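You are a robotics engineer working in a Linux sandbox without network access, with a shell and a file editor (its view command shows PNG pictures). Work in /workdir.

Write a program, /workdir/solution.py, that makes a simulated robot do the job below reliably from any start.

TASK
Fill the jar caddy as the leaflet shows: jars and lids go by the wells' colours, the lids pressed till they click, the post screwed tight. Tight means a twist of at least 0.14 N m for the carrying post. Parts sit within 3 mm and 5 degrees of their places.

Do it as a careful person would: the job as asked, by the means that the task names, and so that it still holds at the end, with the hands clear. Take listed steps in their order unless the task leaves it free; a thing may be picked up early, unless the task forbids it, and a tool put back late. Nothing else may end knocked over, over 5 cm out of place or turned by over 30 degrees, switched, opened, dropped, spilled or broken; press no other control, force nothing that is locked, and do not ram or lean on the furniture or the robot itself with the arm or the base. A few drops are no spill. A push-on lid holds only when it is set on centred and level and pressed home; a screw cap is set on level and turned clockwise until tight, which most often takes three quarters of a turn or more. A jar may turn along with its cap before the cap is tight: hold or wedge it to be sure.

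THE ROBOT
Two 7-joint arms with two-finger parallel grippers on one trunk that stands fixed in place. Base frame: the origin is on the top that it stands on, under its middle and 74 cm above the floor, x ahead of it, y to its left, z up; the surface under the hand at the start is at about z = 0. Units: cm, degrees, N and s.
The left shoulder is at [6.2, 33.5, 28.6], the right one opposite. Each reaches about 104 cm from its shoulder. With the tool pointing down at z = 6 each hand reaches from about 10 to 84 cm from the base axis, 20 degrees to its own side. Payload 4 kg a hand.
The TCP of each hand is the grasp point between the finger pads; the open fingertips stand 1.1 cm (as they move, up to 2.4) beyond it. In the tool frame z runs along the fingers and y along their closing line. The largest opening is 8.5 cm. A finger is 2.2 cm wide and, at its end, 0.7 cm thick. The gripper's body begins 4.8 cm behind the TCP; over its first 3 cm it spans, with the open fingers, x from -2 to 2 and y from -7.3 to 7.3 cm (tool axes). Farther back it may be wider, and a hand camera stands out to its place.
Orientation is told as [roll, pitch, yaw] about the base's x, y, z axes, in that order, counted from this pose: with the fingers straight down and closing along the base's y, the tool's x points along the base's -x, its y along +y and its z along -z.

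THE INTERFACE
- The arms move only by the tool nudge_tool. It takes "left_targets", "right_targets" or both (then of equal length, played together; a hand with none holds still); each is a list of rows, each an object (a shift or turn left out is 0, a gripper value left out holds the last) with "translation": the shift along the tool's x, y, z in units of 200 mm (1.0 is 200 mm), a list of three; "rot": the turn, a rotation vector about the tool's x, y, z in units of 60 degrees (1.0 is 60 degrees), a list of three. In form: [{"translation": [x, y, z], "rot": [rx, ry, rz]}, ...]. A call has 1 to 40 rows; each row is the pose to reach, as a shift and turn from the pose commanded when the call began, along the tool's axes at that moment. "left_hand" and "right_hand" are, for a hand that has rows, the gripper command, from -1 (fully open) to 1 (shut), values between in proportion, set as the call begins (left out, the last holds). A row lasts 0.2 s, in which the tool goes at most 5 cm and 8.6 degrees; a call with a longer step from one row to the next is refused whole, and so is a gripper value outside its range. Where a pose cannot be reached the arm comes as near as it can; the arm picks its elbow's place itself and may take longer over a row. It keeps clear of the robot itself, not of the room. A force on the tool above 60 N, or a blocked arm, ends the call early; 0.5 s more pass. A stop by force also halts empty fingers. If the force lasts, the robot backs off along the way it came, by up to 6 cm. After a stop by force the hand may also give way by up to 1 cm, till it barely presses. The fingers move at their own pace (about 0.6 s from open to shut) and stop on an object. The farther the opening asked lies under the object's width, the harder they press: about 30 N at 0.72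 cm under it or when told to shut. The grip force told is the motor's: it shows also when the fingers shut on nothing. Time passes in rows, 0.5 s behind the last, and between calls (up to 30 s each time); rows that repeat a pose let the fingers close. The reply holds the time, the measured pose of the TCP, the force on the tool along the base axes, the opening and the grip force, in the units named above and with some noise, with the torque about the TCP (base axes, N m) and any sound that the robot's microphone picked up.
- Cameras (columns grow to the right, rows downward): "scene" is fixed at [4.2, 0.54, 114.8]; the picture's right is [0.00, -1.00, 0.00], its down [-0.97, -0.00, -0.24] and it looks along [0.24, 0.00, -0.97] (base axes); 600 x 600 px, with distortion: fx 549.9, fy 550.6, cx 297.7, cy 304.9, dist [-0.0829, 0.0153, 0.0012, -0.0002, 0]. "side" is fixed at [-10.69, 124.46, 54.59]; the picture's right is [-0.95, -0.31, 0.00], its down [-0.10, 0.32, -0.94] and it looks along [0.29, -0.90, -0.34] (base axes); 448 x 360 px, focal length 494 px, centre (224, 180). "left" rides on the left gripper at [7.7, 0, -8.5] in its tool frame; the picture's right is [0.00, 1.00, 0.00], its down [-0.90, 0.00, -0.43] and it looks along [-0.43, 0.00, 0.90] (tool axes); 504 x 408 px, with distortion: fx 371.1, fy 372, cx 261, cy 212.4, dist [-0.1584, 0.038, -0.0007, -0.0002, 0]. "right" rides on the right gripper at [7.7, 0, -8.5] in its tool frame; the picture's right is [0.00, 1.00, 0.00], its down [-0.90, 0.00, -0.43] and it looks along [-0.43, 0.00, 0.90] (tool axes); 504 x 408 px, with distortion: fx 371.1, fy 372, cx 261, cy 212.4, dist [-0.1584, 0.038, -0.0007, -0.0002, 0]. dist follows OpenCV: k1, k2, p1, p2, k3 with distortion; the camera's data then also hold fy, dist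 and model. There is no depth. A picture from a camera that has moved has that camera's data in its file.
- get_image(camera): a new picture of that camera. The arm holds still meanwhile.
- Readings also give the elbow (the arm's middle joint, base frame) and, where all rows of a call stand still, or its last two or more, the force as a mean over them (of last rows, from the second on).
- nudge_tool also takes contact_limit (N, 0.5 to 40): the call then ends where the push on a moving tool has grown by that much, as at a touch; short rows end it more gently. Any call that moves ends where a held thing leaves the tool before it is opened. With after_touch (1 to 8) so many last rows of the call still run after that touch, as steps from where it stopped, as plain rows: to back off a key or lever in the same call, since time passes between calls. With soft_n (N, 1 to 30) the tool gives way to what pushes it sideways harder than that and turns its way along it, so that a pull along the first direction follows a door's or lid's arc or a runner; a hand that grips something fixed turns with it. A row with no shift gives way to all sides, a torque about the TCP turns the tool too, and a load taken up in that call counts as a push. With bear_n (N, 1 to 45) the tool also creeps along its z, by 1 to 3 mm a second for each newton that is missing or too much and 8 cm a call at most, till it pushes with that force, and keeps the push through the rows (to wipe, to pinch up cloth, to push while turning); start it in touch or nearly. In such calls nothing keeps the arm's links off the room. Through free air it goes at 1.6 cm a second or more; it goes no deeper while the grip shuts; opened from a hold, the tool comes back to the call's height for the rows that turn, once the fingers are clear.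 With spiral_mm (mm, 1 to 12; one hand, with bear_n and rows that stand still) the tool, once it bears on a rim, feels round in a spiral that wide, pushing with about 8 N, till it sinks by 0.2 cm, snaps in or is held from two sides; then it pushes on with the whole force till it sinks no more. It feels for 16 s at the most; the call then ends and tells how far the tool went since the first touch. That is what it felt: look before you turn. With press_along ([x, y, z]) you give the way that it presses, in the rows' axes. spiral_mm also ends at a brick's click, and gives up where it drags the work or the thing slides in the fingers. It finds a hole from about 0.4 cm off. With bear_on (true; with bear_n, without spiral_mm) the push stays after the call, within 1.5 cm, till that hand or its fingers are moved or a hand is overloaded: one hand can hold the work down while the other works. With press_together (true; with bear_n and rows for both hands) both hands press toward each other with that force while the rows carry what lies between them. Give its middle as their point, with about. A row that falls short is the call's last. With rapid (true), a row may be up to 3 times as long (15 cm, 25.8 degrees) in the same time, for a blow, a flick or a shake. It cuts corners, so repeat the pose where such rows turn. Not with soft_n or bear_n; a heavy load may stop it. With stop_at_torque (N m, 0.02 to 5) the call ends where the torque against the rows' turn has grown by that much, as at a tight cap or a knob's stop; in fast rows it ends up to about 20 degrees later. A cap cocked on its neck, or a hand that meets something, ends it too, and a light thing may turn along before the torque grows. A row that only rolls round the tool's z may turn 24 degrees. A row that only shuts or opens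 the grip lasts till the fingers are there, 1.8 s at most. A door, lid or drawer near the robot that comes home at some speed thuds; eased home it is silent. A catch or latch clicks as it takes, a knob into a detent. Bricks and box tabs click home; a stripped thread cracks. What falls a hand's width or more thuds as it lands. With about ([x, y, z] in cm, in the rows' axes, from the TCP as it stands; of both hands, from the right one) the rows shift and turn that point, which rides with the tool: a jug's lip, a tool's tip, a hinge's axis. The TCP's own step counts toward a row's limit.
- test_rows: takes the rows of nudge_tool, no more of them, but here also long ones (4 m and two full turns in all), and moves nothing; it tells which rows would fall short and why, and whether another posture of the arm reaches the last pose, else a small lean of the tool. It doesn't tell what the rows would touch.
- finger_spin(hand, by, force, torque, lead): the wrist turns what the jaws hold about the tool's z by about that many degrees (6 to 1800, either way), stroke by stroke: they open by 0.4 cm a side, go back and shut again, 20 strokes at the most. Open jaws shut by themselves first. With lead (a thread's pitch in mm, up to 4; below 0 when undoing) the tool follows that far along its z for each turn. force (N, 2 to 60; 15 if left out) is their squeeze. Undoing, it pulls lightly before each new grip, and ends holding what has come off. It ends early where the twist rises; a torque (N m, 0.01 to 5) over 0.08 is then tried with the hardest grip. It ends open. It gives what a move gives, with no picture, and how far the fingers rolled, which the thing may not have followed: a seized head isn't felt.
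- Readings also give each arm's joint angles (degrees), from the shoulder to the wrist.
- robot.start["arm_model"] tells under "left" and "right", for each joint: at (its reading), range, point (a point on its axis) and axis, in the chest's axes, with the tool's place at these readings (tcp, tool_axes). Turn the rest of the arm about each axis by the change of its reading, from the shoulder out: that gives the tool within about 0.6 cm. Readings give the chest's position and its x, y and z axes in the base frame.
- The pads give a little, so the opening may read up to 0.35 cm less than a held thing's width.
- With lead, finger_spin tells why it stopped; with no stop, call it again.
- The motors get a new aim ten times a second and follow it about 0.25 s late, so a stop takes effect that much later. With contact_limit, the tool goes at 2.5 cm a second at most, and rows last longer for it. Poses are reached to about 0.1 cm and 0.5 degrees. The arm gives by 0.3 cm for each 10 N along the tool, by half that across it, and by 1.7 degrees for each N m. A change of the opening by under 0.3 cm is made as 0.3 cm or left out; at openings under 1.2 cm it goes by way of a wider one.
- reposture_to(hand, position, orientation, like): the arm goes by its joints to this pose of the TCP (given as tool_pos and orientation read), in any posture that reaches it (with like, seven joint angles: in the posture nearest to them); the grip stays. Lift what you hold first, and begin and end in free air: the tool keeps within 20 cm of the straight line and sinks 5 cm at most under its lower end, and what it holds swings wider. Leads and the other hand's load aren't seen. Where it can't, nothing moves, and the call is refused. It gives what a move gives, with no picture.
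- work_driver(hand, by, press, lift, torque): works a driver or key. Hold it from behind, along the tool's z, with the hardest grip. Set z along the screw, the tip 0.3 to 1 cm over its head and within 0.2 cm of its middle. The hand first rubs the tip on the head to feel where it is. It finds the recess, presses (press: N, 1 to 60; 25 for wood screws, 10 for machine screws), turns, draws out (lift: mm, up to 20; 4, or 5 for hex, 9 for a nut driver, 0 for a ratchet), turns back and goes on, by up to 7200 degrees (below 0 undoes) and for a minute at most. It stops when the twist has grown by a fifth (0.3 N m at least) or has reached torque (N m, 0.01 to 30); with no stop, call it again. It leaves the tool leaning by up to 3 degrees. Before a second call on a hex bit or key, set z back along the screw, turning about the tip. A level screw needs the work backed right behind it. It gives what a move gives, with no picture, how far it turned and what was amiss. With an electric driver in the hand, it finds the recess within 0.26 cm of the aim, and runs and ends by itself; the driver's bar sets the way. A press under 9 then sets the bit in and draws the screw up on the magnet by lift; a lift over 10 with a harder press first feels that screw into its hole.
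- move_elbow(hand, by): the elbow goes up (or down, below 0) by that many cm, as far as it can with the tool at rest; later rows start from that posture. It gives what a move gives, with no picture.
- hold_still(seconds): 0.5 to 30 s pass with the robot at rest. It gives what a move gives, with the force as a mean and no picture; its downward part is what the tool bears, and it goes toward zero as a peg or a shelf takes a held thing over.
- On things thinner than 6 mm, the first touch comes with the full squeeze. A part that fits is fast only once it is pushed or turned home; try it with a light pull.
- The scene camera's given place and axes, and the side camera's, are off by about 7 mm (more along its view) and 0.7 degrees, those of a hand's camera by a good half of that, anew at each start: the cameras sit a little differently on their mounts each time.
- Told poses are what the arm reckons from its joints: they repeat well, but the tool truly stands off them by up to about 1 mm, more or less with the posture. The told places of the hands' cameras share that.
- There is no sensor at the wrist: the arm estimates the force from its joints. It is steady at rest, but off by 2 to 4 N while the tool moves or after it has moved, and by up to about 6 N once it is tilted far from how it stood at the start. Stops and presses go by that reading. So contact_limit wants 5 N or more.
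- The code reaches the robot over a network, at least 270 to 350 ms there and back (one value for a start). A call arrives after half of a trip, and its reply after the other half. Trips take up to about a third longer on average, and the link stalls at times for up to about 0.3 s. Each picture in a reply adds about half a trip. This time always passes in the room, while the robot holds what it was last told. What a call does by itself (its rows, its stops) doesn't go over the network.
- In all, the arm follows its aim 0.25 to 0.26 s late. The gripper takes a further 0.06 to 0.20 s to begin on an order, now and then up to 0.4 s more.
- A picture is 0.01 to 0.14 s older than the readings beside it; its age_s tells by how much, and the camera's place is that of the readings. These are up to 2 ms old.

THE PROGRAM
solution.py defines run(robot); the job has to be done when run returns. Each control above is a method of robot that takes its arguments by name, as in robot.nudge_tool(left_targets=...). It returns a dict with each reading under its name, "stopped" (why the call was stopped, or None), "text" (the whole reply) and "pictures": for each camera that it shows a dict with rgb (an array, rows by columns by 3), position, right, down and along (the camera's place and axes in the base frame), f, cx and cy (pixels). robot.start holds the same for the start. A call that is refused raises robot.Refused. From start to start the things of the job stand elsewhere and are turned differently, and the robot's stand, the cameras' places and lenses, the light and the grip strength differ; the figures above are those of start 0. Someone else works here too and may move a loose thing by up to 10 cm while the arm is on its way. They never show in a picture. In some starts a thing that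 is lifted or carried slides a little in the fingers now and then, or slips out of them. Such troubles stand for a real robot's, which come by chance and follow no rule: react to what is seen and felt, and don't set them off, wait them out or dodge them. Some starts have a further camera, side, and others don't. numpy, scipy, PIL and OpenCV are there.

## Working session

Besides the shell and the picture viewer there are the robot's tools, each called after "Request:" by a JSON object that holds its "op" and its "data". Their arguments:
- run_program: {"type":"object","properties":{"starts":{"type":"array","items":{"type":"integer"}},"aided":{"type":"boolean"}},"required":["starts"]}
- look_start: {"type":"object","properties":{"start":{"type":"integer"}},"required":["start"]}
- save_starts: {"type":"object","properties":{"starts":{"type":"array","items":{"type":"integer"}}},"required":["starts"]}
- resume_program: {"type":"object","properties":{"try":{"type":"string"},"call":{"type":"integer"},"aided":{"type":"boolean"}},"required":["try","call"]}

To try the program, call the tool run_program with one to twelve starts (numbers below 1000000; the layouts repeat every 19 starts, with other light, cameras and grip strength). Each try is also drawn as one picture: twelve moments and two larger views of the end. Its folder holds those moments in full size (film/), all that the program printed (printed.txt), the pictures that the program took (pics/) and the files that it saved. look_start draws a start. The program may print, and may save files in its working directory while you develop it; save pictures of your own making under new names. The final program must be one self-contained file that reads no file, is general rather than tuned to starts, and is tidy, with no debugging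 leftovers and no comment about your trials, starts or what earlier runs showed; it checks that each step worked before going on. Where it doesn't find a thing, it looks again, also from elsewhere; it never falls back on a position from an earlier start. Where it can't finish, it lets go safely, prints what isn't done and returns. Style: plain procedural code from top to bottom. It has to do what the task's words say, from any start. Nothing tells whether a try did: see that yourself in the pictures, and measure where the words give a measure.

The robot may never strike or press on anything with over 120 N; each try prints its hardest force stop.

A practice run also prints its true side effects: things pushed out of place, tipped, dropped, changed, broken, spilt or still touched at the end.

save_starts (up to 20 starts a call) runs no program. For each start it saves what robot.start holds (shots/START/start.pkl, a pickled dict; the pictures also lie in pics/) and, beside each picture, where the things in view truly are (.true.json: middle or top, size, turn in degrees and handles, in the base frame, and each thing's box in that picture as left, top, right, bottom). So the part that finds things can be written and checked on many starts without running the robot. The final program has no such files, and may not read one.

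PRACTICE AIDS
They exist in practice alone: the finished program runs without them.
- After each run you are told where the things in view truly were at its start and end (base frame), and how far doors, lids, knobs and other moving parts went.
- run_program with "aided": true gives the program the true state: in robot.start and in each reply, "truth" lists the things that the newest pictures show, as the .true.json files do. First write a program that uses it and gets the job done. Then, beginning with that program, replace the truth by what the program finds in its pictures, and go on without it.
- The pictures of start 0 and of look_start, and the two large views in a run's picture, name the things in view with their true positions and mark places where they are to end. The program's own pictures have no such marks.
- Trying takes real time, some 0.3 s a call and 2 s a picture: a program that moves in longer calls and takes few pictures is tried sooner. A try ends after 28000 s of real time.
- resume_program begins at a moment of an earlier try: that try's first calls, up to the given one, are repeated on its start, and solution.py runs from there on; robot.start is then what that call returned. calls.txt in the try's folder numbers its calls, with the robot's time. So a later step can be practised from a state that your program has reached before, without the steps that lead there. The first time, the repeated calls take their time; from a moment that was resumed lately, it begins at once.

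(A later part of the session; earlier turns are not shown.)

```bash
cd /workdir && sed -n 278,300p src/b_vision.py; cat src/c_plan.py
```

```text
@cache
def outline_table(kind):
    """Sample places on a part's rims and flanks: station, radius, direction, side of the body, kind of edge, paint."""
    samples = [(station, radius, way, side, end, paint)
               for station, radius, paint, side, end in SHAPES[kind]['rims'] for way in circle(int(16 * radius))]
    samples += [(low + share * (high - low), r_low + share * (r_high - r_low), (0, side, 0), 0, 'flank', paint)
                for low, r_low, high, r_high, paint in SHAPES[kind]['sides']
                for side in (-1, 1) for share in np.linspace(0, 1, 5)]
    return [np.array(column) for column in zip(*samples)]


def outline_points(kind, away, level, step=1):
    """For eyes at (away, 0, level) in a part's axes: its edges' points, tangents, outward directions, and which show."""
    stations, radii, ways, sides, ends, _ = (column[::step] for column in outline_table(kind))
    away, rise, flank = away[:, None], level[:, None] - stations, ends == 'flank'
    ways = unit(ways + (flank * radii / np.sqrt(np.maximum(away ** 2 - radii ** 2, .1)))[..., None] * [1, 0, 0])
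    near = (away * ways[..., 0] - radii) / np.hypot(away, rise)
    end_shows = (rise * sides < 0) & (ends != 'band')
    shows = np.where(end_shows, (near < -.03) | (ends == 'disc'), near > .08)
    shows = np.where(flank, (away > 1.3 * radii) & (away > .25 * abs(rise)), shows)
    tangents = np.where(flank[:, None], UP, ways[..., [1, 0, 2]] * [-1, 1, 0])
# ---------------------------------------------------------------- arms and free space

def tool_pose(hand):
    readings = STATE['readings']
    turn = Rotation.from_euler('xyz', readings[f'{hand}_orientation'], degrees=True)
    return np.array(readings[f'{hand}_tool_pos'], float), turn.as_matrix() @ TOOL_DOWN


def joints_of(hand):
    return np.array(STATE['readings'][f'{hand}_joint angles']) * JOINT_SIGNS[hand]


def opening_of(hand):
    return STATE['readings'][f'{hand}_grip_width']


def tool_axes(yaw, pitch=0):
    return Rotation.from_euler('xyz', (0, pitch, yaw), degrees=True).as_matrix() @ TOOL_DOWN


def joints_for(hand, position, axes):
    """The joint angles that reach a pose with the elbow up, or None."""
    wrist = position - WRIST_TO_TCP * axes[:, 2] - SHOULDERS[hand]
    reach = np.linalg.norm(wrist)
    bend = np.arccos(np.clip((reach ** 2 - UPPER_ARM ** 2 - FOREARM ** 2) / (2 * UPPER_ARM * FOREARM), -1, 1))
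    swing = np.arctan2(wrist[1], wrist[0])
    lift = np.arccos(wrist[2] / reach) - np.arctan2(FOREARM * np.sin(bend), UPPER_ARM + FOREARM * np.cos(bend))
    rest = Rotation.from_euler('ZY', (swing, lift + bend)).as_matrix().T @ (axes * [-1, -1, 1])
    sign = 1 if rest[0, 2] > -abs(rest[1, 2]) else -1
    joints = np.degrees([swing, lift, 0, bend, np.arctan2(sign * rest[1, 2], sign * rest[0, 2]),
                         sign * np.arccos(np.clip(rest[2, 2], -1, 1)), np.arctan2(sign * rest[2, 1], -sign * rest[2, 0])])
    return joints if joints[3] > 20 and (abs(joints) < JOINT_LIMITS - 4).all() else None


def arm_chain(hand, joints):
    """Elbows, wrists, TCPs and tool axes for rows of joint angles."""
    joints = np.atleast_2d(joints)
    upper = Rotation.from_euler('ZYZ', joints[:, :3], degrees=True)
    lower = upper * Rotation.from_euler('y', joints[:, 3:4], degrees=True)
    tool = lower * Rotation.from_euler('ZYZ', joints[:, 4:], degrees=True)
    elbows = SHOULDERS[hand] + UPPER_ARM * upper.as_matrix()[..., 2]
    wrists = elbows + FOREARM * lower.as_matrix()[..., 2]
    return elbows, wrists, wrists + WRIST_TO_TCP * tool.as_matrix()[..., 2], tool.as_matrix() * [-1, -1, 1]


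@cache
def hand_points(opening):
    """Points that enclose the hand, its camera and the wrist, in the tool's axes."""
    body = [radius * circle(12) + [0, 0, z] for z, radius in
            ((-10, 4.2), (-12, 4.4), (-14.5, 5.2), (-18, 5.4), (-22, 5.6), (-26, 6), (-31, 6.5), (-36, 5))]
    fittings = [box_points((-5.8, -1.9, -12), (-3, 1.9, -8), 2), box_points((6.4, -1.8, -11.7), (10, 1.8, -8.1), 1.8),
                box_points((3.5, -4.9, -16.6), (8.2, 4.9, -13.3), 2.5)]
    return np.concatenate(finger_pieces(opening) + body + fittings)


def rod_distance(points, start, end, radius):
    start, way = np.array(start, float), np.subtract(end, start)
    shares = np.clip((points - start) @ way / (way @ way), 0, 1)
    return np.linalg.norm(points - start - shares[:, None] * way, axis=1) - radius


def room_distance(points, skip=None):
    """How far points are from all that stands on the table. Heights over flat tops count more, being known well."""
    x, z = points[:, 0], points[:, 2]
    rods = [((0, 0, 0), (0, 0, 120), 5), ((4.5, 0, 0), (4.5, 0, 9), 6.5)]
    rods += [(shoulder * [1, 1, 0], shoulder, 5.5) for shoulder in SHOULDERS.values()]
    distances = [3 * z]
    if 'leaflet' in ROOM:
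        behind, across, _ = to_flat(ROOM['leaflet'], points).T
        distances += [np.max([z * LEAFLET_SLOPE[0] - behind * LEAFLET_SLOPE[2], abs(across) - LEAFLET_HALF,
                              z - LEAFLET_LENGTH * LEAFLET_SLOPE[2]], axis=0) - 1.2,
                      np.maximum(ROOM['leaflet'][0] + SILL_BEHIND - x, z - SILL_TOP), ROOM['leaflet'][0] + WALL_BEHIND - x,
                      np.maximum(-inside_by(ROOM['caddy'], CADDY_HALF, points), 2 * (z - CADDY_TOP))]
        distances += [np.maximum(-inside_by(mat, MAT_HALF, points) - .2, 3 * (z - MAT_TOP)) for mat in ROOM['mats']]
        rods.append((*from_flat(ROOM['caddy'], [(0, 0, 0), (0, 0, STUD_TOP - .4)]), .4))
        rods += [(*from_flat(mat, [(*MAT_PIN, 0), (*MAT_PIN, 1.8)]), .9) for mat in ROOM['mats'] if mat[1] < ROOM['caddy'][1]]
    distances += [rod_distance(points, *rod) for rod in rods]
    low, high = points.min(0) - 14, points.max(0) + 14
    for part in PARTS.values():
        skipped = skip and part['colour'] == skip['colour'] and (part is skip or part['placed'])
        if not skipped and part['foot'] is not None and (low < part['foot']).all() and (part['foot'] < high).all():
            distances.append(solid_distance(part, points))
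    return np.min(distances, axis=0)


def arm_clearance(hand, joints, points):
    """How far an arm at these joint angles keeps from the room, and it and its hand's points from the other arm."""
    other = other_hand(hand)
    elbows, wrists = arm_chain(hand, joints)[:2]
    shares = np.linspace(0, 1, 6)[:, None, None]
    links = np.vstack([*(elbows + shares * (wrists - elbows)), *(elbows + .6 * shares * (SHOULDERS[hand] - elbows))])
    corners = [SHOULDERS[other]] + [a[0] for a in arm_chain(other, joints_of(other))[:3]]
    return min(room_distance(links).min() - 6,
               *(rod_distance(these, start, end, 7 + radius).min()
                 for these, radius in ((links, 6), (points[::5], 0)) for start, end in zip(corners, corners[1:])))


def other_hand(hand):
    return 'left' if hand == 'right' else 'right'


def path_clearance(hand, postures):
    """The least clearance of the arm, the hand and its load as the joints go straight from posture to posture."""
    joints = np.vstack([np.linspace(a, b, 2 + int(abs(b - a)[:6].max() / 3 + abs(b - a)[6] / 12))
                        for a, b in zip(postures, postures[1:])])
    local, held = hand_points(round(opening_of(hand), 1))[::3], STATE['held']
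    part = held['part'] if held and held['hand'] == hand else None
    if part:
        local = np.vstack([local, rim_points(part['kind'], held['grip']['foot'], held['grip']['axis'], 8)])
    positions, axes = arm_chain(hand, joints)[2:]
    points = (positions[:, None] + local @ np.swapaxes(axes, 1, 2)).reshape(-1, 3)
    return min(room_distance(points, part).min(), arm_clearance(hand, joints, points))


# ---------------------------------------------------------------- planning how to move a part

def grips_of(kind):
    """Ways to hold a part: its foot and axis in the tool's axes, with the axis leaning from the hand's by lean."""
    if kind == 'jar':
        table = [(lean, 3.6 + .3 * (lean > 0), 0, 1, 4.2) for lean in (0, 12, 22, 35, 50, 62, 90, 130)]
    elif kind == 'lid':
        tip = finger_tip(4.5)
        table = [(0, .45, 0, tip, 4.5), (90, .8, 0, 1.4, 4.5), (135, 1.25, 1.1, tip, 4.5)]
        table += [(lean, .55, .18 / np.sin(np.radians(lean)) - 1.1, tip, 4.5) for lean in (12, 22, 34, 46, 58)]
    else:
        table = [(0, 10.3, 0, .65, 3.4), (-45, 5.2, 0, 1.9, 1.2), (-55, 5.8, 0, 1.9, 1.2), (90, 6.5, 0, 1.8, 1.2),
                 (90, 3.8, 0, 1.9, 1.2), (90, 10.3, 0, 1.4, 3.4)]
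    table += [(-lean, station, -x, z, width) for lean, station, x, z, width in table if lean > 0]
    grips = []
    for lean, station, x, z, width in table:
        axis = np.array([np.sin(np.radians(lean)), 0, -np.cos(np.radians(lean))])
        grips.append(dict(lean=lean, foot=np.array([x, 0, z]) - station * axis, axis=axis, width=width))
    return grips


def holding_pose(grip, foot, axis, closing):
    """The tool's pose at which a part in this grip has this foot and axis, with the fingers closing along closing."""
    axes = frame_about(axis, closing) @ frame_about(grip['axis'], (0, 1, 0)).T
    return foot - axes @ grip['foot'], axes


def drawn_back(position, axes):
    """The place, back along the fingers, from which the hand looks at a part and goes for it."""
    return position - axes[:, 2] * max(9, (HOVER_HEIGHT - position[2]) / max(-axes[2, 2], .75))


def raised(position):
    return position + UP * max(7, HOVER_HEIGHT - position[2])


def grip_clearance(part, grip, position, axes, opening):
    """The least clearance as the open hand comes along its fingers and the shut one goes straight up."""
    shares = np.array([0, .07, .16, .3, .5, .75, 1])[:, None, None]
    coming = hand_points(opening) @ axes.T + position + shares * (drawn_back(position, axes) - position)
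    going = hand_points(grip['width']) @ axes.T + position + shares[::2] * (raised(position) - position)
    return room_distance(np.vstack([*coming, *going]), part).min()


def best_stance(part, hand, grip, foot, axis, slacks, margin):
    """The best turn of the hand round a part at this pose, and the fingers' opening; None if there is no room."""
    stances = []
    round_it = frame_about(axis, np.cross(UP, axis) + .01 * from_flat((0, 0, ROOM['caddy'][2]), (1, 0, 0))[0])
    for closing in circle(24) @ round_it.T:
        position, axes = holding_pose(grip, foot, axis, closing)
        tilt = angle_between(axes[:, 2], -UP)
        if tilt > 66 or any(hand == name and np.linalg.norm(position - place) < 2.5 and np.trace(axes.T @ turn) > 2.7
                            for name, place, turn in STATE['shunned']):
            continue
        joints = [joints_for(hand, place, axes) for place in (position, drawn_back(position, axes), raised(position))]
        if any(angles is None for angles in joints) or np.ptp(joints, axis=0)[4:].max() > 50:
            continue
        strain = np.maximum(abs(np.array(joints)) - JOINT_LIMITS + 14, 0).max() / 15 + max(70 - joints[0][3], 0) / 40
        strain += max(-HANDS[hand] * position[1] - 8, 0) / 25
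        cost = (tilt / 50) ** 2 + strain + abs(joints[0][6] - joints_of(hand)[6]) / 500 + 3 * axes[2, 1] ** 2
        stances.append(dict(cost=cost, position=position, axes=axes, joints=joints))
    best = None
    for stance in sorted(stances, key=lambda stance: stance['cost']):
        if best and stance['cost'] >= best['cost']:
            break
        points = hand_points(grip['width']) @ stance['axes'].T + stance['position']
        if arm_clearance(hand, stance['joints'], points) < 1:
            continue
        for slack in slacks:
            opening = round(grip['width'] + slack, 1)
            room = grip_clearance(part, grip, stance['position'], stance['axes'], opening)
            cost = stance['cost'] + 3 * max(1.05 - room, 0) + (slacks[0] - slack)
            if room > margin and (not best or cost < best['cost']):
                best = dict(stance, cost=cost, opening=opening, room=room)
            if room > 1.05 or room < -1:
                break
    return best


def seat_of(part):
    """Where a part's foot belongs in the caddy."""
    place = (0, 0) if part['kind'] == 'post' else WELLS[ROOM['wells'].index(part['colour']), :2]
    return from_flat(ROOM['caddy'], (*place, SEATS[part['kind']]))[0]


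def free_places(part, axes):
    """Poses with one of the axes in which a part can rest on level ground, away from other things, the best first."""
    spots = np.meshgrid(np.arange(16, 52, 1.5), layout_middle() + np.arange(-51, 52, 1.5), 0)
    spots = np.stack(spots, -1).reshape(-1, 3)
    spots[:, 2] = ground_height(spots)
    length = SHAPES[part['kind']]['solids'][-1][1]
    from_shoulders = np.min([np.linalg.norm((spots - shoulder)[:, :2], axis=1) for shoulder in SHOULDERS.values()], 0)
    merit = np.minimum(room_distance(spots + 3 * UP, part), 5 + length / 2) - .3 * np.maximum(29 - from_shoulders, 0)
    merit -= .03 * np.linalg.norm(spots[:, :2] - ROOM['caddy'][:2], axis=1) + .02 * np.linalg.norm(spots - part['foot'], axis=1)
    for mat in ROOM['mats']:
        merit[abs(inside_by(mat, MAT_HALF, spots)) < max(3.5, length / 2 + .5)] -= 20
    merit[spots[:, 2] > MAT_TOP] -= 20
    places = []
    for _ in range(5):
        spot = spots[merit.argmax()]
        merit[np.linalg.norm(spots - spot, axis=1) < 7] -= 3
        for axis in axes:
            foot = spot - length / 2 * axis
            places.append((foot + UP * (spot[2] - rim_points(part['kind'], foot, axis)[:, 2].min()), axis))
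    return places


def plan_move(part, margin, to_caddy=True):
    """The next move of a part: to its seat if that can be, else to stand it up in the open, else to lay it anew."""
    kind, grips = part['kind'], grips_of(part['kind'])
    upright = [grip for grip in grips if abs(grip['lean']) < 70]
    direct = [grip for grip in upright if kind == 'post' or abs(grip['lean']) < (40 if kind == 'jar' else 25)]
    stages = []
    if to_caddy:
        stages.append((direct, [(seat_of(part), UP)], None))
    if kind != 'post':
        stages.append((upright, free_places(part, [UP]), grips[:1]))
    if part['axis'][2] < .7:
        stages.append((grips, free_places(part, unit(circle(8) + .063 * (kind == 'post') * UP)), upright))
    for stage_grips, places, next_grips in stages:
        picks = [(hand, grip, best_stance(part, hand, grip, part['foot'], part['axis'], PICK_SLACKS, margin))
                 for hand in HANDS for grip in stage_grips]
        plans = []
        for hand, grip, pick in sorted((pick for pick in picks if pick[2]), key=lambda pick: pick[2]['cost'])[:4]:
            for foot, axis in places:
                put = best_stance(part, hand, grip, foot, axis, PUT_SLACKS, margin)
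                if put and (not next_grips or any(best_stance(part, name, then, foot, axis, PICK_SLACKS, .8)
                                                  for name in HANDS for then in next_grips)):
                    plans.append(dict(hand=hand, grip=grip, pick=pick, put=put, foot=foot, axis=axis, final=not next_grips))
                    break
        if plans:
            return min(plans, key=lambda plan: plan['pick']['cost'] + plan['put']['cost'])
    return None
```

```bash
cd /workdir && cat src/d_move.py
```

```text
# ---------------------------------------------------------------- moving

def command(control, **arguments):
    """Calls one of the robot's controls, and keeps track of the readings, the sounds and what is held."""
    robot = STATE['robot']
    try:
        reply = getattr(robot, control)(**arguments)
    except robot.Refused as refusal:
        raise Trouble(f'{control} was refused: {refusal}')
    STATE['readings'].update(reply)
    STATE['heard'] += str(reply.get('heard', ''))
    held = STATE['held']
    if held:
        position, axes = tool_pose(held['hand'])
        held['part'].update(foot=position + axes @ held['grip']['foot'], axis=axes @ held['grip']['axis'])
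        if opening_of(held['hand']) < held['grip']['width'] - .85:
            STATE['held'] = None
            lose(held['part'])
            raise Trouble(f"the {held['part']['name']} slipped out")
    return reply


def lose(part):
    part.update(last=mark_of(part), foot=None, axis=None, placed=False)


def take_picture(hand):
    return prepare_picture(command('get_image', camera=hand)['pictures'][hand], hand, opening_of(hand))


def rows_through(hand, places, axes=None):
    """Rows that take the tool through the places, turning it to axes on the way to the first."""
    start, start_axes = tool_pose(hand)
    turn = np.zeros(3) if axes is None else Rotation.from_matrix(start_axes.T @ axes).as_rotvec(degrees=True)
    rows, last = [], start
    for place in places:
        count = 1 + int(max(np.linalg.norm(place - last) / 3, 0 if rows else np.linalg.norm(turn) / 6))
        shares = np.arange(1, count + 1) / count
        rows += [{'translation': ((last + share * (place - last) - start) @ start_axes / 20).tolist(),
                  'rot': (turn * (1 if rows else share) / 60).tolist()} for share in shares]
        last = place
    return rows


def move(hand, places, axes=None, **options):
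    return command('nudge_tool', **{f'{hand}_targets': rows_through(hand, places, axes)}, **options)


def set_fingers(hand, opening):
    command('nudge_tool', **{f'{hand}_targets': [{}] * 4, f'{hand}_hand': max(1 - 2 * opening / 8.5, -1)})


def feel_down(hand, position, axes, slow_from, limit):
    """Lowers the tool till it touches, slowly near position. Gives how far above position it ends, and if it touched."""
    heights = np.arange(slow_from, -.6, -.12)
    touched = move(hand, position + heights[:, None] * UP, axes, contact_limit=limit)['stopped']
    return tool_pose(hand)[0][2] - position[2], bool(touched)


def travel(hand, position, axes):
    """Takes a hand to a pose through free air, higher up if the direct way is too tight."""
    start, start_axes = tool_pose(hand)
    routes = []
    for shift in ((0, 0, 0), (0, 0, 6), (-5, 0, 10), (0, 0, 16), (-10, 0, 16), (6, 0, 12)):
        poses = [(start + shift, start_axes), (position + shift, axes)] * any(shift) + [(position, axes)]
        route = [(place, turn, joints_for(hand, place, turn)) for place, turn in poses]
        if route[-1][2] is None:
            raise Trouble('a pose is out of reach')
        route = [stop for stop in route if stop[2] is not None]
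        routes.append((path_clearance(hand, [joints_of(hand)] + [stop[2] for stop in route]) - .1 * len(route), route))
        if routes[-1][0] > 2.5:
            break
    room, route = max(routes, key=lambda route: route[0])
    if room < min(0, path_clearance(hand, [joints_of(hand)] * 2) - .8):
        raise Trouble('there is no free way')
    STATE['parked'].discard(hand)
    for place, turn, joints in route:
        angles = Rotation.from_matrix(turn @ TOOL_DOWN).as_euler('xyz', degrees=True)
        reply = command('reposture_to', hand=hand, position=place.tolist(), orientation=angles.tolist(),
                        like=(joints * JOINT_SIGNS[hand]).tolist())
        if np.linalg.norm(tool_pose(hand)[0] - place) > 1.5:
            raise Trouble(f"the {hand} arm was stopped: {reply['stopped']}")


def park(hand):
    if hand not in STATE['parked']:
        travel(hand, np.array([30., 55 * HANDS[hand], 32]), tool_axes(170 * HANDS[hand]))
        STATE['parked'].add(hand)


def take_turn(hand):
    park(other_hand(hand))


# ---------------------------------------------------------------- looking round

def view_from(hand, eye, axes):
    """A picture from a place of the camera; none if the hand can't get there."""
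    try:
        travel(hand, eye - axes @ CAMERA_AT, axes)
    except Trouble:
        if STATE['held']:
            raise
        return []
    return [take_picture(hand)]


def look_round(point, distance, count, hands=HANDS):
    """Pictures of a point from several sides, taken with the nearer hand as far as it reaches."""
    pictures, yaws = [], []
    for hand in sorted(hands, key=lambda hand: abs(np.linalg.norm(SHOULDERS[hand] - point) - 45)):
        way = point - SHOULDERS[hand]
        for turn in (70, 290, 180, 120, 240, 30, 330):
            yaw = np.degrees(np.arctan2(way[1], way[0])) + HANDS[hand] * turn
            axes = tool_axes(yaw, 3)
            eye = point - distance * axes @ CAMERA_ALONG + 3 * axes[:, 0]
            joints = joints_for(hand, eye - axes @ CAMERA_AT, axes)
            fresh = all(abs((yaw - used + 180) % 360 - 180) > 35 for used in yaws)
            if len(pictures) < count and fresh and joints is not None and path_clearance(hand, [joints] * 2) > 3:
                take_turn(hand)
                set_fingers(hand, 8.5)
                pictures += view_from(hand, eye, axes)
                yaws.append(yaw)
    return pictures


def sweep(hand, places):
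    take_turn(hand)
    set_fingers(hand, 8.5)
    side = HANDS[hand]
    return [picture for (x, y, z), yaw, pitch in places
            for picture in view_from(hand, np.array([x, side * y, z], float), tool_axes(side * yaw, pitch))]


def calibration_views(hand):
    """Close pictures of the caddy from four sides, each with the caddy in another part of the field."""
    take_turn(hand)
    middle = np.array([*ROOM['caddy'][:2], CADDY_TOP - .8])
    way, pictures = middle - SHOULDERS[hand], []
    for turn, pitch, distance, aside in ((65, 12, 25, 5), (150, -5, 24, -5), (210, 15, 27, 5), (295, -5, 23, -4)):
        axes = tool_axes(np.degrees(np.arctan2(way[1], way[0])) + HANDS[hand] * turn, pitch)
        pictures += view_from(hand, middle + axes @ ([-3, aside, 0] - distance * CAMERA_ALONG), axes)
    return pictures


def survey():
    """Looks over the whole table, finds all that is on it and learns how the hands' cameras sit."""
    for hand in sorted(HANDS, key=lambda hand: -HANDS[hand] * tool_pose(hand)[0][1]):
        park(hand)
    pictures = []
    for hand in HANDS:
        pictures += sweep(hand, SURVEY)
        STATE['white'][hand] = find_white([picture for picture in pictures if picture['hand'] == hand])
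    central = [picture for picture in pictures if abs(picture['eye'][1]) < 20]
    for hand in HANDS:
        if not find_caddy(central):
            central += sweep(hand, WIDER_SURVEY)
    if 'caddy' not in ROOM:
        raise Trouble("the caddy wasn't found")
    find_furniture(pictures)
    close = calibration_views('right') + calibration_views('left')
    if fit_caddy(close + central[::2], (.8, .6, .4, .25, .15, .15), calibrate=True) < .55:
        refind_caddy()
        close = calibration_views('right') + calibration_views('left')
        fit_caddy(close, (.8, .6, .4, .25, .15, .15), calibrate=True)
    find_furniture(pictures)
    find_parts(pictures, .45)


def refind_caddy():
    """Seeks the caddy round where it was."""
    for distance in (32, 42):
        pictures = look_round(np.array([*ROOM['caddy'][:2], CADDY_TOP]), distance, 3)
        if pictures and (follow_caddy(pictures) or find_caddy(pictures) and follow_caddy(pictures, (.8, .6, .4))):
            return
    raise Trouble("the caddy wasn't found again")


def follow_caddy(pictures, reaches=(.45,)):
    """Measures the caddy's pose anew, and with it that of the parts in it. Tells whether it was where expected."""
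    before = ROOM['caddy']
    for step in range(2):
        for part in PARTS.values():
            if part['placed']:
                part['foot'] = seat_of(part)
        if not step and fit_caddy(pictures, (*reaches, .3, .15, .15)) < .5:
            ROOM['caddy'] = before
    return ROOM['caddy'] is not before


def check_parts(pictures, sought=None):
    """Checks that the loose parts in view are where they were, and measures the sought one closely."""
    for part in sorted(PARTS.values(), key=lambda part: part is not sought):
        if part['foot'] is None or part['placed'] or STATE['held'] and STATE['held']['part'] is part:
            continue
        if part is not sought:
            showing = [picture for picture in pictures if share_in_view(part, picture) > .85]
            colour, outline = part_scores(part, views_of(part, showing, mark_of(part)), part['foot'][None], part['axis'][None])
            if not showing or colour[0] > .3 and outline[0] > .15:
                continue
        sure, foot, axis = track_part(part, pictures)
        if sure > .45:
            part.update(foot=foot, axis=axis)
        else:
            lose(part)


def search_missing(wanted):
    """Seeks the parts whose place isn't known: round where they were, then all over the table, then farther out."""
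    for part in PARTS.values():
        while part['foot'] is None and part['searches'] < (3 if part is wanted else 2):
            if part['searches'] == 0 and part['last'] is not None:
                pictures = look_round(part['last'] * [1, 1, 0], 38, 3)
                follow_caddy(pictures)
                check_parts(pictures)
            else:
                places = SURVEY if part['searches'] < 2 and part['last'] is not None else SURVEY + WIDER_SURVEY
                pictures = sweep('left', places) + sweep('right', places)
                check_parts(pictures)
            part['searches'] += 1
            find_parts(pictures, .55 if part['searches'] == 1 else .42)
```

```bash
cd /workdir && cat src/e_task.py src/z_dev.py build.py
```

```text
# ---------------------------------------------------------------- the steps

def shun(hand, position, axes):
    STATE['shunned'].append((hand, position, axes))


def pick_up(part, plan):
    """Looks at a part and takes it. Tells whether it did, which it doesn't if the look calls for a new plan."""
    hand, grip, pick = plan['hand'], plan['grip'], plan['pick']
    take_turn(hand)
    try:
        set_fingers(hand, pick['opening'])
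        travel(hand, drawn_back(pick['position'], pick['axes']), pick['axes'])
    except Trouble:
        shun(hand, pick['position'], pick['axes'])
        raise
    check_parts([take_picture(hand)], part)
    if any(other['foot'] is None and other['searches'] == 0 for other in PARTS.values()) or part['foot'] is None:
        return False
    position, axes = holding_pose(grip, part['foot'], part['axis'], pick['axes'][:, 1])
    if (np.linalg.norm(position - pick['position']) > 1.5 or angle_between(axes[:, 2], pick['axes'][:, 2]) > 15
            or grip_clearance(part, grip, position, axes, pick['opening']) < min(pick['room'] - .15, .3)):
        return False
    way = [drawn_back(position, axes), position - 6.5 * axes[:, 2], position]
    if 'fall short' in command('test_rows', **{f'{hand}_targets': rows_through(hand, way, axes)})['text']:
        shun(hand, position, axes)
        raise Trouble(f"the {part['name']} can't be reached that way")
    move(hand, way[:2], axes)
    move(hand, way[2:], axes, contact_limit=7)
    if np.linalg.norm(tool_pose(hand)[0] - position) > .35:
        shun(hand, position, axes)
        raise Trouble(f"the fingers met something on the way to the {part['name']}")
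    set_fingers(hand, 0)
    if abs(opening_of(hand) - grip['width']) > .45:
        set_fingers(hand, pick['opening'])
        raise Trouble(f"the fingers didn't get hold of the {part['name']}")
    STATE['held'] = dict(hand=hand, part=part, grip=dict(grip))
    part['searches'] = 0
    return True


def measure_grip(picture):
    """Measures how the held part sits between the fingers; it may have slid along them or turned."""
    part, grip = STATE['held']['part'], STATE['held']['grip']
    position, axes = tool_pose(STATE['held']['hand'])
    views = views_of(part, [picture], mark_of(part))
    x, y, z = axes.T
    freedom = np.array([[*x, 0, 0, 0], [*z, 0, 0, 0], [0, 0, 0, *y]])
    match = judge_pose(part, views, part['foot'], part['axis'], .1 * freedom, resting=False)
    if match[0] < .7:
        guesses = np.random.default_rng(0).normal(size=(600, 3)) * [.5, .7, .2]

        def poses(rows):
            turned = Rotation.from_rotvec(rows[:, 2:] * y).apply(part['axis'])
            return mark_of(part) + rows[:, :2] @ [x, z] - SHAPES[part['kind']]['mark'] * turned, turned

        row = climb(lambda rows: match_score(part, views, *poses(rows)), guesses, np.array([.3, .3, .1]), count=120)[0]
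        slid = judge_pose(part, views, *(a[0] for a in poses(row[None])), freedom, resting=False)
        match = slid if slid[0] > match[0] + .1 else match
    if match[0] > .4:
        part.update(foot=match[1], axis=match[2])
        grip.update(foot=(match[1] - position) @ axes, axis=match[2] @ axes)
    return match[0]


def let_go(opening):
    hand = STATE['held']['hand']
    STATE['held'] = None
    set_fingers(hand, opening)


def draw_back(hand):
    move(hand, [drawn_back(*tool_pose(hand))])


def carry_over(put):
    """Lifts the held part, carries it over its place and looks at it. Gives the picture."""
    hand = STATE['held']['hand']
    move(hand, [raised(tool_pose(hand)[0])])
    try:
        travel(hand, raised(put['position']), put['axes'])
    except Trouble:
        if STATE['held']:
            shun(hand, put['position'], put['axes'])
        raise
    picture = take_picture(hand)
    measure_grip(picture)
    return picture


def set_down(plan):
    """Sets the held part down in the open."""
    hand, part, grip = (STATE['held'][key] for key in ('hand', 'part', 'grip'))
    carry_over(plan['put'])
    position, axes = holding_pose(grip, plan['foot'], plan['axis'], plan['put']['axes'][:, 1])
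    move(hand, [raised(position), position + 3 * UP], axes)
    if not feel_down(hand, position, axes, 1.2, 6)[1]:
        feel_down(hand, position - UP, axes, .3, 6)
    let_go(plan['put']['opening'] + .5)
    part.update(foot=np.r_[part['foot'][:2], plan['foot'][2]], axis=plan['axis'])
    draw_back(hand)


def set_in(plan):
    """Sets the held part into its well, on its jar or on the stud, and feels that it has gone in."""
    hand, part, grip = (STATE['held'][key] for key in ('hand', 'part', 'grip'))
    entry = ENTRIES[part['kind']]
    for attempt in range(3):
        picture = carry_over(plan['put'])
        if not follow_caddy([picture]) and part['kind'] != 'post':
            STATE['caddy lost'] = True
            raise Trouble("the caddy isn't where it was")
        position, axes = holding_pose(grip, seat_of(part), UP, plan['put']['axes'][:, 1])
        move(hand, [raised(position), position + (entry + 2) * UP], axes)
        above, touched = feel_down(hand, position, axes, entry + .4, 8)
        if .55 * entry < above < entry + .6:
            command('nudge_tool', **{f'{hand}_targets': [{}] * 3}, bear_n=10, spiral_mm=4)
            above = tool_pose(hand)[0][2] - position[2]
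        if touched and above <= .55 * entry:
            let_go(plan['put']['opening'] + (part['kind'] == 'post'))
            part.update(foot=seat_of(part), axis=UP, placed=True)
            return
    raise Trouble(f"the {part['name']} didn't go in")


def press_lid(lid, hand):
    """Presses a lid that lies on its jar with the shut fingertips till it clicks."""
    position, axes = tool_pose(hand)
    axes = frame_about(-UP, axes[:, 0])
    top = seat_of(lid) + (1.6 + finger_tip(0)) * UP
    move(hand, [position + 3 * UP, top + 1.2 * UP], axes)
    set_fingers(hand, 0)
    for depth in (0, .25, .45):
        if 'snap' not in STATE['heard']:
            feel_down(hand, top, axes, .5, 8)
            command('nudge_tool', **{f'{hand}_targets': [{}] * 8}, bear_n=45)
        if 'snap' not in STATE['heard'] and depth:
            move(hand, [tool_pose(hand)[0] - depth * UP] * 4)
        move(hand, [top + 1.2 * UP])
    move(hand, [raised(top)])
    lid['fast'] = 'snap' in STATE['heard']
    if not lid['fast']:
        lid['placed'] = False
        raise Trouble(f"the {lid['name']} didn't click")


def screw_post(post):
    """Takes the post that stands on the stud by its knob and turns it till it is tight."""
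    grip = grips_of('post')[0]
    stances = [(best_stance(post, hand, grip, post['foot'], UP, (3,), .3), hand) for hand in HANDS]
    stance, hand = min(stances, key=lambda pair: pair[0]['cost'] if pair[0] else np.inf)
    if not stance:
        raise Trouble("the post's knob is out of reach")
    take_turn(hand)
    set_fingers(hand, stance['opening'])
    travel(hand, raised(stance['position']) + 3 * UP, stance['axes'])
    sure, foot, axis = track_part(post, [take_picture(hand)])
    if sure < .3 or np.linalg.norm((foot + 10 * axis - post['foot'])[:2]) > 1.4:
        lose(post)
        raise Trouble("the post doesn't stand on the stud")
    move(hand, [stance['position']], stance['axes'], contact_limit=7)
    for _ in range(4):
        reply = command('finger_spin', hand=hand, by=1800, force=20, torque=.25, lead=1.25)
        post['fast'] = 'torque asked' in str(reply['stopped'])
        if post['fast']:
            break
    set_fingers(hand, stance['opening'])
    draw_back(hand)
    if not post['fast']:
        post['placed'] = False
        raise Trouble("the post didn't get tight")


def plan_or_make_room(part):
    """Gives the next move: of the part itself, or of a neighbour that is in the way."""
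    for margin in (.45, .2):
        plan = plan_move(part, margin)
        if plan:
            return part, plan
    loose = [other for other in PARTS.values() if other is not part and other['foot'] is not None and not other['placed']]
    for other in sorted(loose, key=lambda other: solid_distance(part, mark_of(other)))[:3]:
        plan = solid_distance(part, mark_of(other)) < 7 and plan_move(other, .2, to_caddy=False)
        if plan:
            return other, plan
    plan = plan_move(part, -.35)
    if not plan:
        raise Trouble(f"there is no way to take the {part['name']}")
    return part, plan


def advance(part):
    """Takes one step toward having a part in its place and fast."""
    if STATE.pop('caddy lost', False):
        refind_caddy()
    search_missing(part)
    if part['foot'] is None:
        raise Trouble(f"the {part['name']} wasn't found")
    if part['placed']:
        return screw_post(part)
    mover, plan = plan_or_make_room(part)
    if not pick_up(mover, plan):
        return
    if not plan['final']:
        return set_down(plan)
    STATE['heard'] = ''
    set_in(plan)
    if part['kind'] == 'lid':
        press_lid(part, plan['hand'])
    else:
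        draw_back(plan['hand'])
        part['fast'] = part['kind'] == 'jar'


def put_aside():
    """Sets down what is held, standing if it can be, at the nearest free place that the hand reaches."""
    hand, part, grip = (STATE['held'][key] for key in ('hand', 'part', 'grip'))
    lying = list(unit(circle(8) + .063 * (part['kind'] == 'post') * UP))
    for foot, axis in free_places(part, [UP] * (part['kind'] != 'post')) + free_places(part, lying):
        put = best_stance(part, hand, grip, foot, axis, PUT_SLACKS, 0)
        if put:
            return set_down(dict(put=put, foot=foot, axis=axis))
    position, axes = tool_pose(hand)
    move(hand, [position * [1, 1, 0] + 2 * UP], contact_limit=6)
    let_go(grip['width'] + 1.5)
    lose(part)


def recover():
    """Brings the hands back into free air, empty, after a step that failed."""
    for _ in range(3):
        try:
            if STATE['held']:
                put_aside()
            for hand in HANDS:
                if tool_pose(hand)[0][2] < HOVER_HEIGHT - 1:
                    draw_back(hand)
            return
        except Trouble as trouble:
            print(trouble)


def finish(part):
    """Works on a part till it is fast in its place, or till too much has gone wrong."""
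    troubles = 0
    STATE['shunned'] = []
    for _ in range(30):
        if part['fast'] or troubles > 7:
            return
        try:
            advance(part)
        except Trouble as trouble:
            print(trouble)
            troubles += 1
            recover()


def run(robot):
    STATE.update(robot=robot, readings=dict(robot.start), heard='', held=None, parked=set(), shunned=[],
                 mount={hand: np.zeros(6) for hand in HANDS}, white={})
    ROOM.clear()
    list_parts()
    try:
        survey()
        for part in PARTS.values():
            if part['kind'] != 'lid' or PARTS[f"{part['colour']} jar"]['fast']:
                finish(part)
        for hand in HANDS:
            park(hand)
    except Trouble as trouble:
        print(trouble)
        recover()
    undone = [name for name, part in PARTS.items() if not part['fast']]
    print('Not done: ' + ', '.join(undone) if undone else 'The caddy is filled.')


# ================= development logging
import pickle, time, copy, traceback
np.set_printoptions(precision=2, suppress=True, linewidth=200)
DEV = dict(log=open('log.txt', 'w'), pics=[], truth={}, calls=0)
JAR = dict(zip(COLOURS, ['chilli', 'lemon zest', 'pistachio', 'caper', 'cumin', 'salt', 'pepper', 'garlic']))
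def log(*a):
    print(f"{DEV['calls']} {STATE['readings'].get('time_s')}", *a, file=DEV['log'], flush=True)
def terr(part, foot, axis):
    t = DEV['truth'].get(JAR[part['colour']] + ' jar' if part['kind'] == 'jar' else part['name'])
    if not t or foot is None: return ''
    return f"err {foot + axis * SHAPES[part['kind']]['solids'][0][1] / 2 - t['centre']} tilt {angle_between(axis, UP):.0f}/{t['tilt']}"
def wrap(name, after, before=None):
    f = globals()[name]
    def g(*a, **k):
        b = before(*a, **k) if before else None
        r = f(*a, **k); after(r, b, *a, **k); return r
    globals()[name] = g
_command = command
def command(control, **k):
    DEV['calls'] += 1
    try: r = _command(control, **k)
    except Trouble as e:
        log('!!', control, e, STATE['readings'].get('stopped')); raise
    if control == 'get_image':
        DEV['truth'] = {t['name']: t for t in r.get('truth') or []}; h = k['camera']
        DEV['pics'].append(dict(call=DEV['calls'], hand=h, raw={a: b for a, b in r['pictures'][h].items() if a != 'rgb'}, opening=opening_of(h), pose=tool_pose(h), truth=DEV['truth'],
            PARTS=copy.deepcopy(PARTS), ROOM=copy.deepcopy(ROOM), mount=copy.deepcopy(STATE['mount']), white=dict(STATE['white']), held=copy.deepcopy(STATE['held'])))
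    elif r.get('heard') or (r.get('stopped') and 'contact_limit' not in k) or control == 'finger_spin' or 'bear_n' in k:
        h = k.get('hand') or ('left' if 'left_targets' in k else 'right')
        log('  ', control, {a: b for a, b in k.items() if 'targets' not in a and a not in ('like', 'orientation', 'position')}, r.get('heard'), r.get('stopped'), r.get(h + '_tool_pos'), r.get(h + '_contact_force'), r.get(h + '_ft_torque') if control == 'finger_spin' else '', r.get('fingers rolled', ''))
    return r
_print = print
def print(*a, **k):
    if 'file' not in k: log('PRINT', *a)
    _print(*a, **k)
wrap('plan_or_make_room', lambda r, b, p: log('PLAN', r[0]['name'], r[1]['hand'], r[1]['grip']['lean'], 'final' if r[1]['final'] else f"to {r[1]['foot']} {r[1]['axis']}", 'from', r[0]['foot'], r[0]['axis'], f"room {r[1]['pick']['room']:.1f}/{r[1]['pick']['opening']} {r[1]['put']['room']:.1f}"))
wrap('track_part', lambda r, b, p, pics: log('  track', p['name'], f'{r[0]:.2f}', None if r[1] is None else r[1] - p['foot'], terr(p, r[1], r[2])))
wrap('measure_grip', lambda r, b, pic: log('  grip', f"{r:.2f}" if r else r, STATE['held']['grip']['foot'] - b['foot'], f"{angle_between(STATE['held']['grip']['axis'], b['axis']):.1f}", 'w', opening_of(pic['hand']), terr(STATE['held']['part'], STATE['held']['part']['foot'], STATE['held']['part']['axis'])), lambda pic: dict(STATE['held']['grip']))
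wrap('fit_caddy', lambda r, b, *a, **k: log('  caddy', f'{r:.2f}', ROOM['caddy'] - b, *([ROOM['caddy'], STATE['mount']] if k else [])), lambda *a, **k: ROOM['caddy'].copy())
wrap('feel_down', lambda r, b, h, *a: log('  feel', f'{r[0]:.2f}', r[1], STATE['readings'][h + '_contact_force']))
wrap('lose', lambda r, b, p: log('  LOST', p['name'], p['last']))
wrap('find_parts', lambda r, b, *a: log('  find', [(n, None if PARTS[n]['foot'] is None else PARTS[n]['foot']) for n in b if len(b) < 6 or PARTS[n]['foot'] is None]), lambda *a: [n for n, p in PARTS.items() if p['foot'] is None])
_run = run
def run(robot):
    try: _run(robot)
    except Exception:
        log(traceback.format_exc()); raise
    finally:
        log('END cpu', round(time.process_time())); pickle.dump(DEV['pics'], open('pics.pkl', 'wb'))
import sys,glob
parts=sorted(glob.glob('/workdir/src/[a-y]_*.py'))
text=''.join(open(p).read() for p in parts).rstrip()+'\n'
open('/workdir/clean.py','w').write(text)
if len(sys.argv)>1:
    open('/workdir/solution.py','w').write(text+''.join(open('/workdir/src/'+a).read() for a in sys.argv[1:] if a!='final'))
```

```bash
cd /workdir && cat runs/014_start33/log.txt | cut -c1-230 | tail -130
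```

```text
54 150.5   caddy 0.94 [-0.34  0.32  0.09] [35.75 12.28 83.06] {'left': array([ 0.19,  0.28,  0.29, -0.1 ,  0.17, -0.03]), 'right': array([-0.54,  0.17, -0.56, -0.12,  0.75,  0.18])}
54 150.5   find []
54 150.5 PLAN red jar left 12 final from [34.52 37.55  0.8 ] [0. 0. 1.] room 2.0/6.4 1.4
57 175.8   track red jar 0.99 [ 0.04 -0.14  0.47] err [-0.06 -0.02  0.47] tilt 2/0
64 188.8   grip 0.94 [ 0.09 -0.   -0.07] 1.6 w 4.1 err [0.03 0.02 0.45] tilt 1/2
64 188.8   caddy 0.94 [-0.09  0.03  0.02]
66 196.2   feel 0.56 True [-1.2, -1.0, 1.8]
68 199.9 PLAN yellow jar left 0 final from [28.71 55.66  0.8 ] [0. 0. 1.] room 4.7/6.4 1.1
71 207.2   track yellow jar 0.95 [-0.01 -0.01  0.  ] err [-0.1  -0.05  0.  ] tilt 0/0
78 221.4   grip 1.07 [-0.04 -0.    0.01] 0.2 w 4.18 err [-0.04 -0.04 -0.03] tilt 0/0
78 221.4   caddy 0.94 [ 0.04 -0.05  0.02]
80 229.5   feel 0.04 True [-0.2, -1.4, 1.9]
82 233.1 PLAN green jar left 0 final from [44.48 38.76  0.8 ] [0. 0. 1.] room 4.0/6.4 1.2
85 238.2   track green jar 0.99 [ 0.01 -0.03  0.  ] err [-0.11  0.02  0.  ] tilt 0/0
92 250.2   grip 1.04 [-0.05  0.    0.  ] 0.5 w 4.18 err [-0.09  0.04  0.03] tilt 0/0
92 250.2   caddy 0.93 [ 0.02  0.01 -0.03]
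94 258.4   feel 0.04 True [-0.1, -0.5, 2.1]
96 262.0 PLAN teal jar left 0 final from [36.44 50.72  0.8 ] [0. 0. 1.] room 3.0/6.4 1.2
99 267.7   track teal jar 0.80 [ 0.01 -0.05  0.  ] err [-0.15 -0.03  0.  ] tilt 0/0
106 280.4   grip 0.96 [ 0.02 -0.    0.06] 0.9 w 4.21 err [-0.1  -0.05 -0.05] tilt 1/0
106 280.4   caddy 0.88 [ 0.01 -0.02  0.02]
108 288.6   feel 0.01 True [0.0, -0.6, 1.8]
110 292.0 PLAN orange jar left -22 final from [26.2  31.46  0.8 ] [0. 0. 1.] room 2.4/6.4 1.2
113 299.3   track orange jar 0.91 [-0.01 -0.08  0.  ] err [-0.11 -0.03  0.  ] tilt 0/0
120 314.0   grip 0.91 [ 0.07 -0.    0.06] 0.1 w 4.18 err [-0.02 -0.04  0.04] tilt 0/1
120 314.0   caddy 0.85 [-0.05  0.01 -0.03]
122 322.0   feel -0.00 True [-0.1, 0.8, 2.1]
124 325.4 PLAN blue jar left 0 final from [43.06 47.46  0.8 ] [0. 0. 1.] room 7.2/6.4 1.2
127 330.5   track blue jar 0.86 [-0.01 -0.05  0.  ] err [-0.05  0.01  0.  ] tilt 0/0
134 343.9   grip 0.93 [-0.04  0.    0.03] 0.0 w 4.21 err [-0.12 -0.04 -0.03] tilt 0/0
134 343.9   caddy 0.92 [0.02 0.03 0.03]
136 351.7   feel 0.02 True [-0.8, -0.4, 2.3]
138 355.5 PLAN black jar left 0 final from [44.57 30.51  0.8 ] [0. 0. 1.] room 3.9/6.4 1.1
141 360.2   track black jar 0.96 [-0.04  0.06  0.44] err [-0.15  0.03  0.44] tilt 1/0
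148 372.0   grip 1.08 [-0.06 -0.    0.29] 1.2 w 4.21 err [-0.01  0.07  0.15] tilt 1/1
148 372.0   caddy 0.91 [ 0.03 -0.01 -0.04]
150 380.0   feel 0.20 True [-1.1, -1.1, 1.8]
152 383.4 PLAN purple jar left 12 final from [26.62 43.24  0.8 ] [0. 0. 1.] room 7.5/6.4 1.4
155 389.4   track purple jar 0.96 [-0.01 -0.03  0.  ] err [-0.09  0.01  0.  ] tilt 0/0
162 402.1   grip 0.88 [ 0.03  0.   -0.03] 0.1 w 4.21 err [-0.03 -0.01  0.03] tilt 0/0
162 402.1   caddy 0.80 [-0.03  0.05  0.02]
164 410.0   feel 0.11 True [-0.6, -1.8, 1.9]
166 413.5 PLAN red lid left 0 final from [25.95 -9.27  0.8 ] [0. 0. 1.] room 1.3/6.7 2.0
169 418.1   track red lid 0.90 [-0.09  0.01  0.  ] err [-0.14  0.04  0.  ] tilt 0/0
176 430.0   grip 0.88 [0.01 0.   0.03] 0.5 w 4.57 err [0.01 0.01 0.  ] tilt 0/0
176 430.0   caddy 0.86 [-0.01 -0.05 -0.01]
178 436.6   feel 0.11 True [0.3, -0.1, 2.2]
182 444.8   feel 0.07 True [-0.1, -0.1, 1.9]
183 447.2    nudge_tool {'bear_n': 45} snap None [38.8, 2.14, 10.24] [-8.0, 5.7, 44.7]  
187 451.5 PLAN yellow lid right 0 to [26.5  -8.83  0.8 ] [0. 0. 1.] from [ 41.96 -15.88   0.96] [-0.03  0.01  1.  ] room 1.6/6.7 1.3
191 469.2   track yellow lid 0.78 [-0.02 -0.03 -0.16] err [-0.07 -0.01  0.  ] tilt 0/0
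198 482.1   grip 0.83 [0.04 0.   0.06] 0.3 w 4.57 err [0.   0.02 0.06] tilt 0/0
200 488.7   feel 0.03 True [0.4, 1.3, 2.3]
202 492.7 PLAN yellow lid right 0 final from [26.57 -8.77  0.8 ] [0. 0. 1.] room 1.3/6.7 2.0
205 495.8   track yellow lid 0.80 [-0.02 -0.04  0.  ] err [-0.05 -0.01  0.  ] tilt 0/0
212 508.3   grip 0.84 [-0.05 -0.   -0.  ] 0.1 w 4.57 err [-0.03 -0.    0.07] tilt 0/0
212 508.3   caddy 0.89 [ 0.08 -0.04  0.07]
214 515.0   feel 0.12 True [1.3, 0.8, -0.5]
218 524.1   feel 0.11 True [-0.3, 0.4, -0.4]
219 526.6    nudge_tool {'bear_n': 45} snap None [39.69, 8.75, 10.27] [-8.7, -10.8, 45.5]  
223 531.1 PLAN green lid right -22 final from [ 22.   -26.73   0.8 ] [0. 0. 1.] room 1.1/6.7 1.1
226 536.7   track green lid 0.91 [-0.01  0.03  0.  ] err [-0.02  0.1   0.  ] tilt 0/0
233 554.9   grip 0.48 [-0.06  0.   -0.05] 1.3 w 4.54 err [-0.02 -0.04  0.  ] tilt 1/0
233 554.9   caddy 0.80 [ 0.1  -0.04  0.03]
235 561.5   feel 0.13 True [-0.6, 1.8, 0.0]
239 570.2   feel 0.11 True [-0.4, 0.9, -0.1]
240 572.7    nudge_tool {'bear_n': 45} snap None [40.44, 14.98, 10.23] [-8.8, -11.5, 45.8]  
244 577.2 PLAN teal lid right -12 final from [ 40.17 -29.29   0.8 ] [0. 0. 1.] room 1.0/6.7 1.2
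247 586.3   track teal lid 0.89 [-0.07 -0.02  0.  ] err [-0.1  -0.02  0.  ] tilt 0/0
254 602.2   grip 0.76 [-0.05 -0.   -0.02] 0.4 w 4.46 err [ 0.01 -0.03  0.06] tilt 0/1
254 602.2   caddy 0.80 [ 0.03  0.01 -0.02]
256 609.0   feel 0.14 True [0.3, -0.2, -2.0]
260 617.0   feel 0.08 True [0.4, -0.3, -0.3]
261 619.4    nudge_tool {'bear_n': 45} snap None [41.19, 21.37, 10.27] [-7.1, -16.9, 44.5]  
265 623.9 PLAN orange lid right 0 final from [ 34.41 -20.28   0.8 ] [0. 0. 1.] room 1.3/6.7 1.4
268 630.9   track orange lid 0.84 [ 0.02 -0.04  0.  ] 
275 643.3   grip 0.42 [-0.    0.   -0.01] 0.3 w 4.54 
275 643.3   caddy 0.80 [-0.06  0.04 -0.03]
277 649.8   feel 0.07 True [-1.4, -1.1, -0.8]
281 657.9   feel 0.08 True [-0.3, 1.0, 2.3]
282 660.3    nudge_tool {'bear_n': 45} snap None [30.7, 3.36, 10.24] [-6.8, -7.6, 47.8]  
286 664.6 PLAN blue lid right 12 final from [ 26.11 -17.79   0.8 ] [0. 0. 1.] room 1.1/6.7 1.2
289 669.5   track blue lid 0.86 [-0.01 -0.06  0.  ] err [ 0.   -0.04  0.  ] tilt 0/0
296 683.8   grip 0.87 [ 0.1  -0.    0.02] 0.1 w 4.54 err [-0.   -0.03 -0.  ] tilt 0/0
296 683.8   caddy 0.89 [-0.05  0.   -0.  ]
298 690.6   feel 0.10 True [0.2, 0.3, -2.1]
302 698.9   feel 0.10 True [0.9, -0.6, 0.2]
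303 701.3    nudge_tool {'bear_n': 45} snap None [31.4, 9.73, 10.26] [-6.9, -13.4, 45.2]  
307 705.6 PLAN black lid right 0 final from [34.95 -9.16  0.8 ] [0. 0. 1.] room 1.3/6.7 1.2
310 710.3   track black lid 0.93 [ 0.01 -0.07  0.  ] err [-0.05 -0.03  0.  ] tilt 0/0
317 723.1   grip 0.70 [-0.    0.    0.04] 0.4 w 4.57 err [ 0.01 -0.05  0.02] tilt 1/0
317 723.1   caddy 0.86 [ 0.03 -0.01  0.02]
319 730.0   feel 0.08 True [0.9, -1.1, -0.1]
323 738.7   feel 0.09 True [-0.1, 0.1, 1.1]
324 741.2    nudge_tool {'bear_n': 45} snap None [32.31, 16.25, 10.28] [-7.1, -12.3, 45.5]  
328 745.7 PLAN purple lid right 12 final from [43.9  -9.02  0.8 ] [0. 0. 1.] room 1.1/6.7 2.1
331 750.9   track purple lid 0.77 [0.   0.05 0.  ] err [-0.1   0.13  0.  ] tilt 0/0
338 763.4   grip 0.83 [-0.05 -0.   -0.07] 0.2 w 4.57 err [-0.05  0.03  0.02] tilt 0/0
338 763.4   caddy 0.75 [ 0.    0.01 -0.04]
340 770.1   feel 0.16 True [-1.1, 0.7, -1.0]
344 779.1   feel 0.10 True [0.3, -0.4, 0.5]
345 781.6    nudge_tool {'bear_n': 45} snap None [33.07, 22.41, 10.29] [-7.4, -16.3, 46.2]  
349 786.1 PLAN post right -55 final from [ 45.76 -27.9    2.09] [0.3  0.95 0.06] room 1.9/3.4 1.1
352 799.4   track post 0.81 [ 0.   -0.21 -0.15] 
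359 817.9   grip 0.83 [-0.5   0.    0.38] 2.8 w 1.19 
359 817.9   caddy 0.70 [ 0.04  0.12 -0.02]
361 823.5   feel 0.82 True [1.5, 0.2, -2.3]
362 828.3    nudge_tool {'bear_n': 10, 'spiral_mm': 4} None stopped in row 3 (right hand): it sank and bears again, or is held from two sides; the commanded pose is now the measured one [35.84, 12.45, 10.37] [0.4, -1.6, -2.5]  
369 843.2   track post 0.75 [-3.6   0.6   0.52] 
369 843.2   LOST post [35.88 12.38 13.85]
369 843.2 PRINT the post doesn't stand on the stud
378 875.2   caddy 0.92 [-0.04 -0.09  0.01]
378 875.2   find [('post', array([58.14, 35.48,  1.05]))]
378 875.2 PRINT there is no way to take the post
378 875.2 PRINT there is no way to take the post
378 875.2 PRINT there is no way to take the post
378 875.2 PRINT there is no way to take the post
378 875.2 PRINT there is no way to take the post
378 875.2 PRINT there is no way to take the post
378 875.2 PRINT there is no way to take the post
379 908.4 PRINT Not done: post
379 908.4 END cpu 63
```

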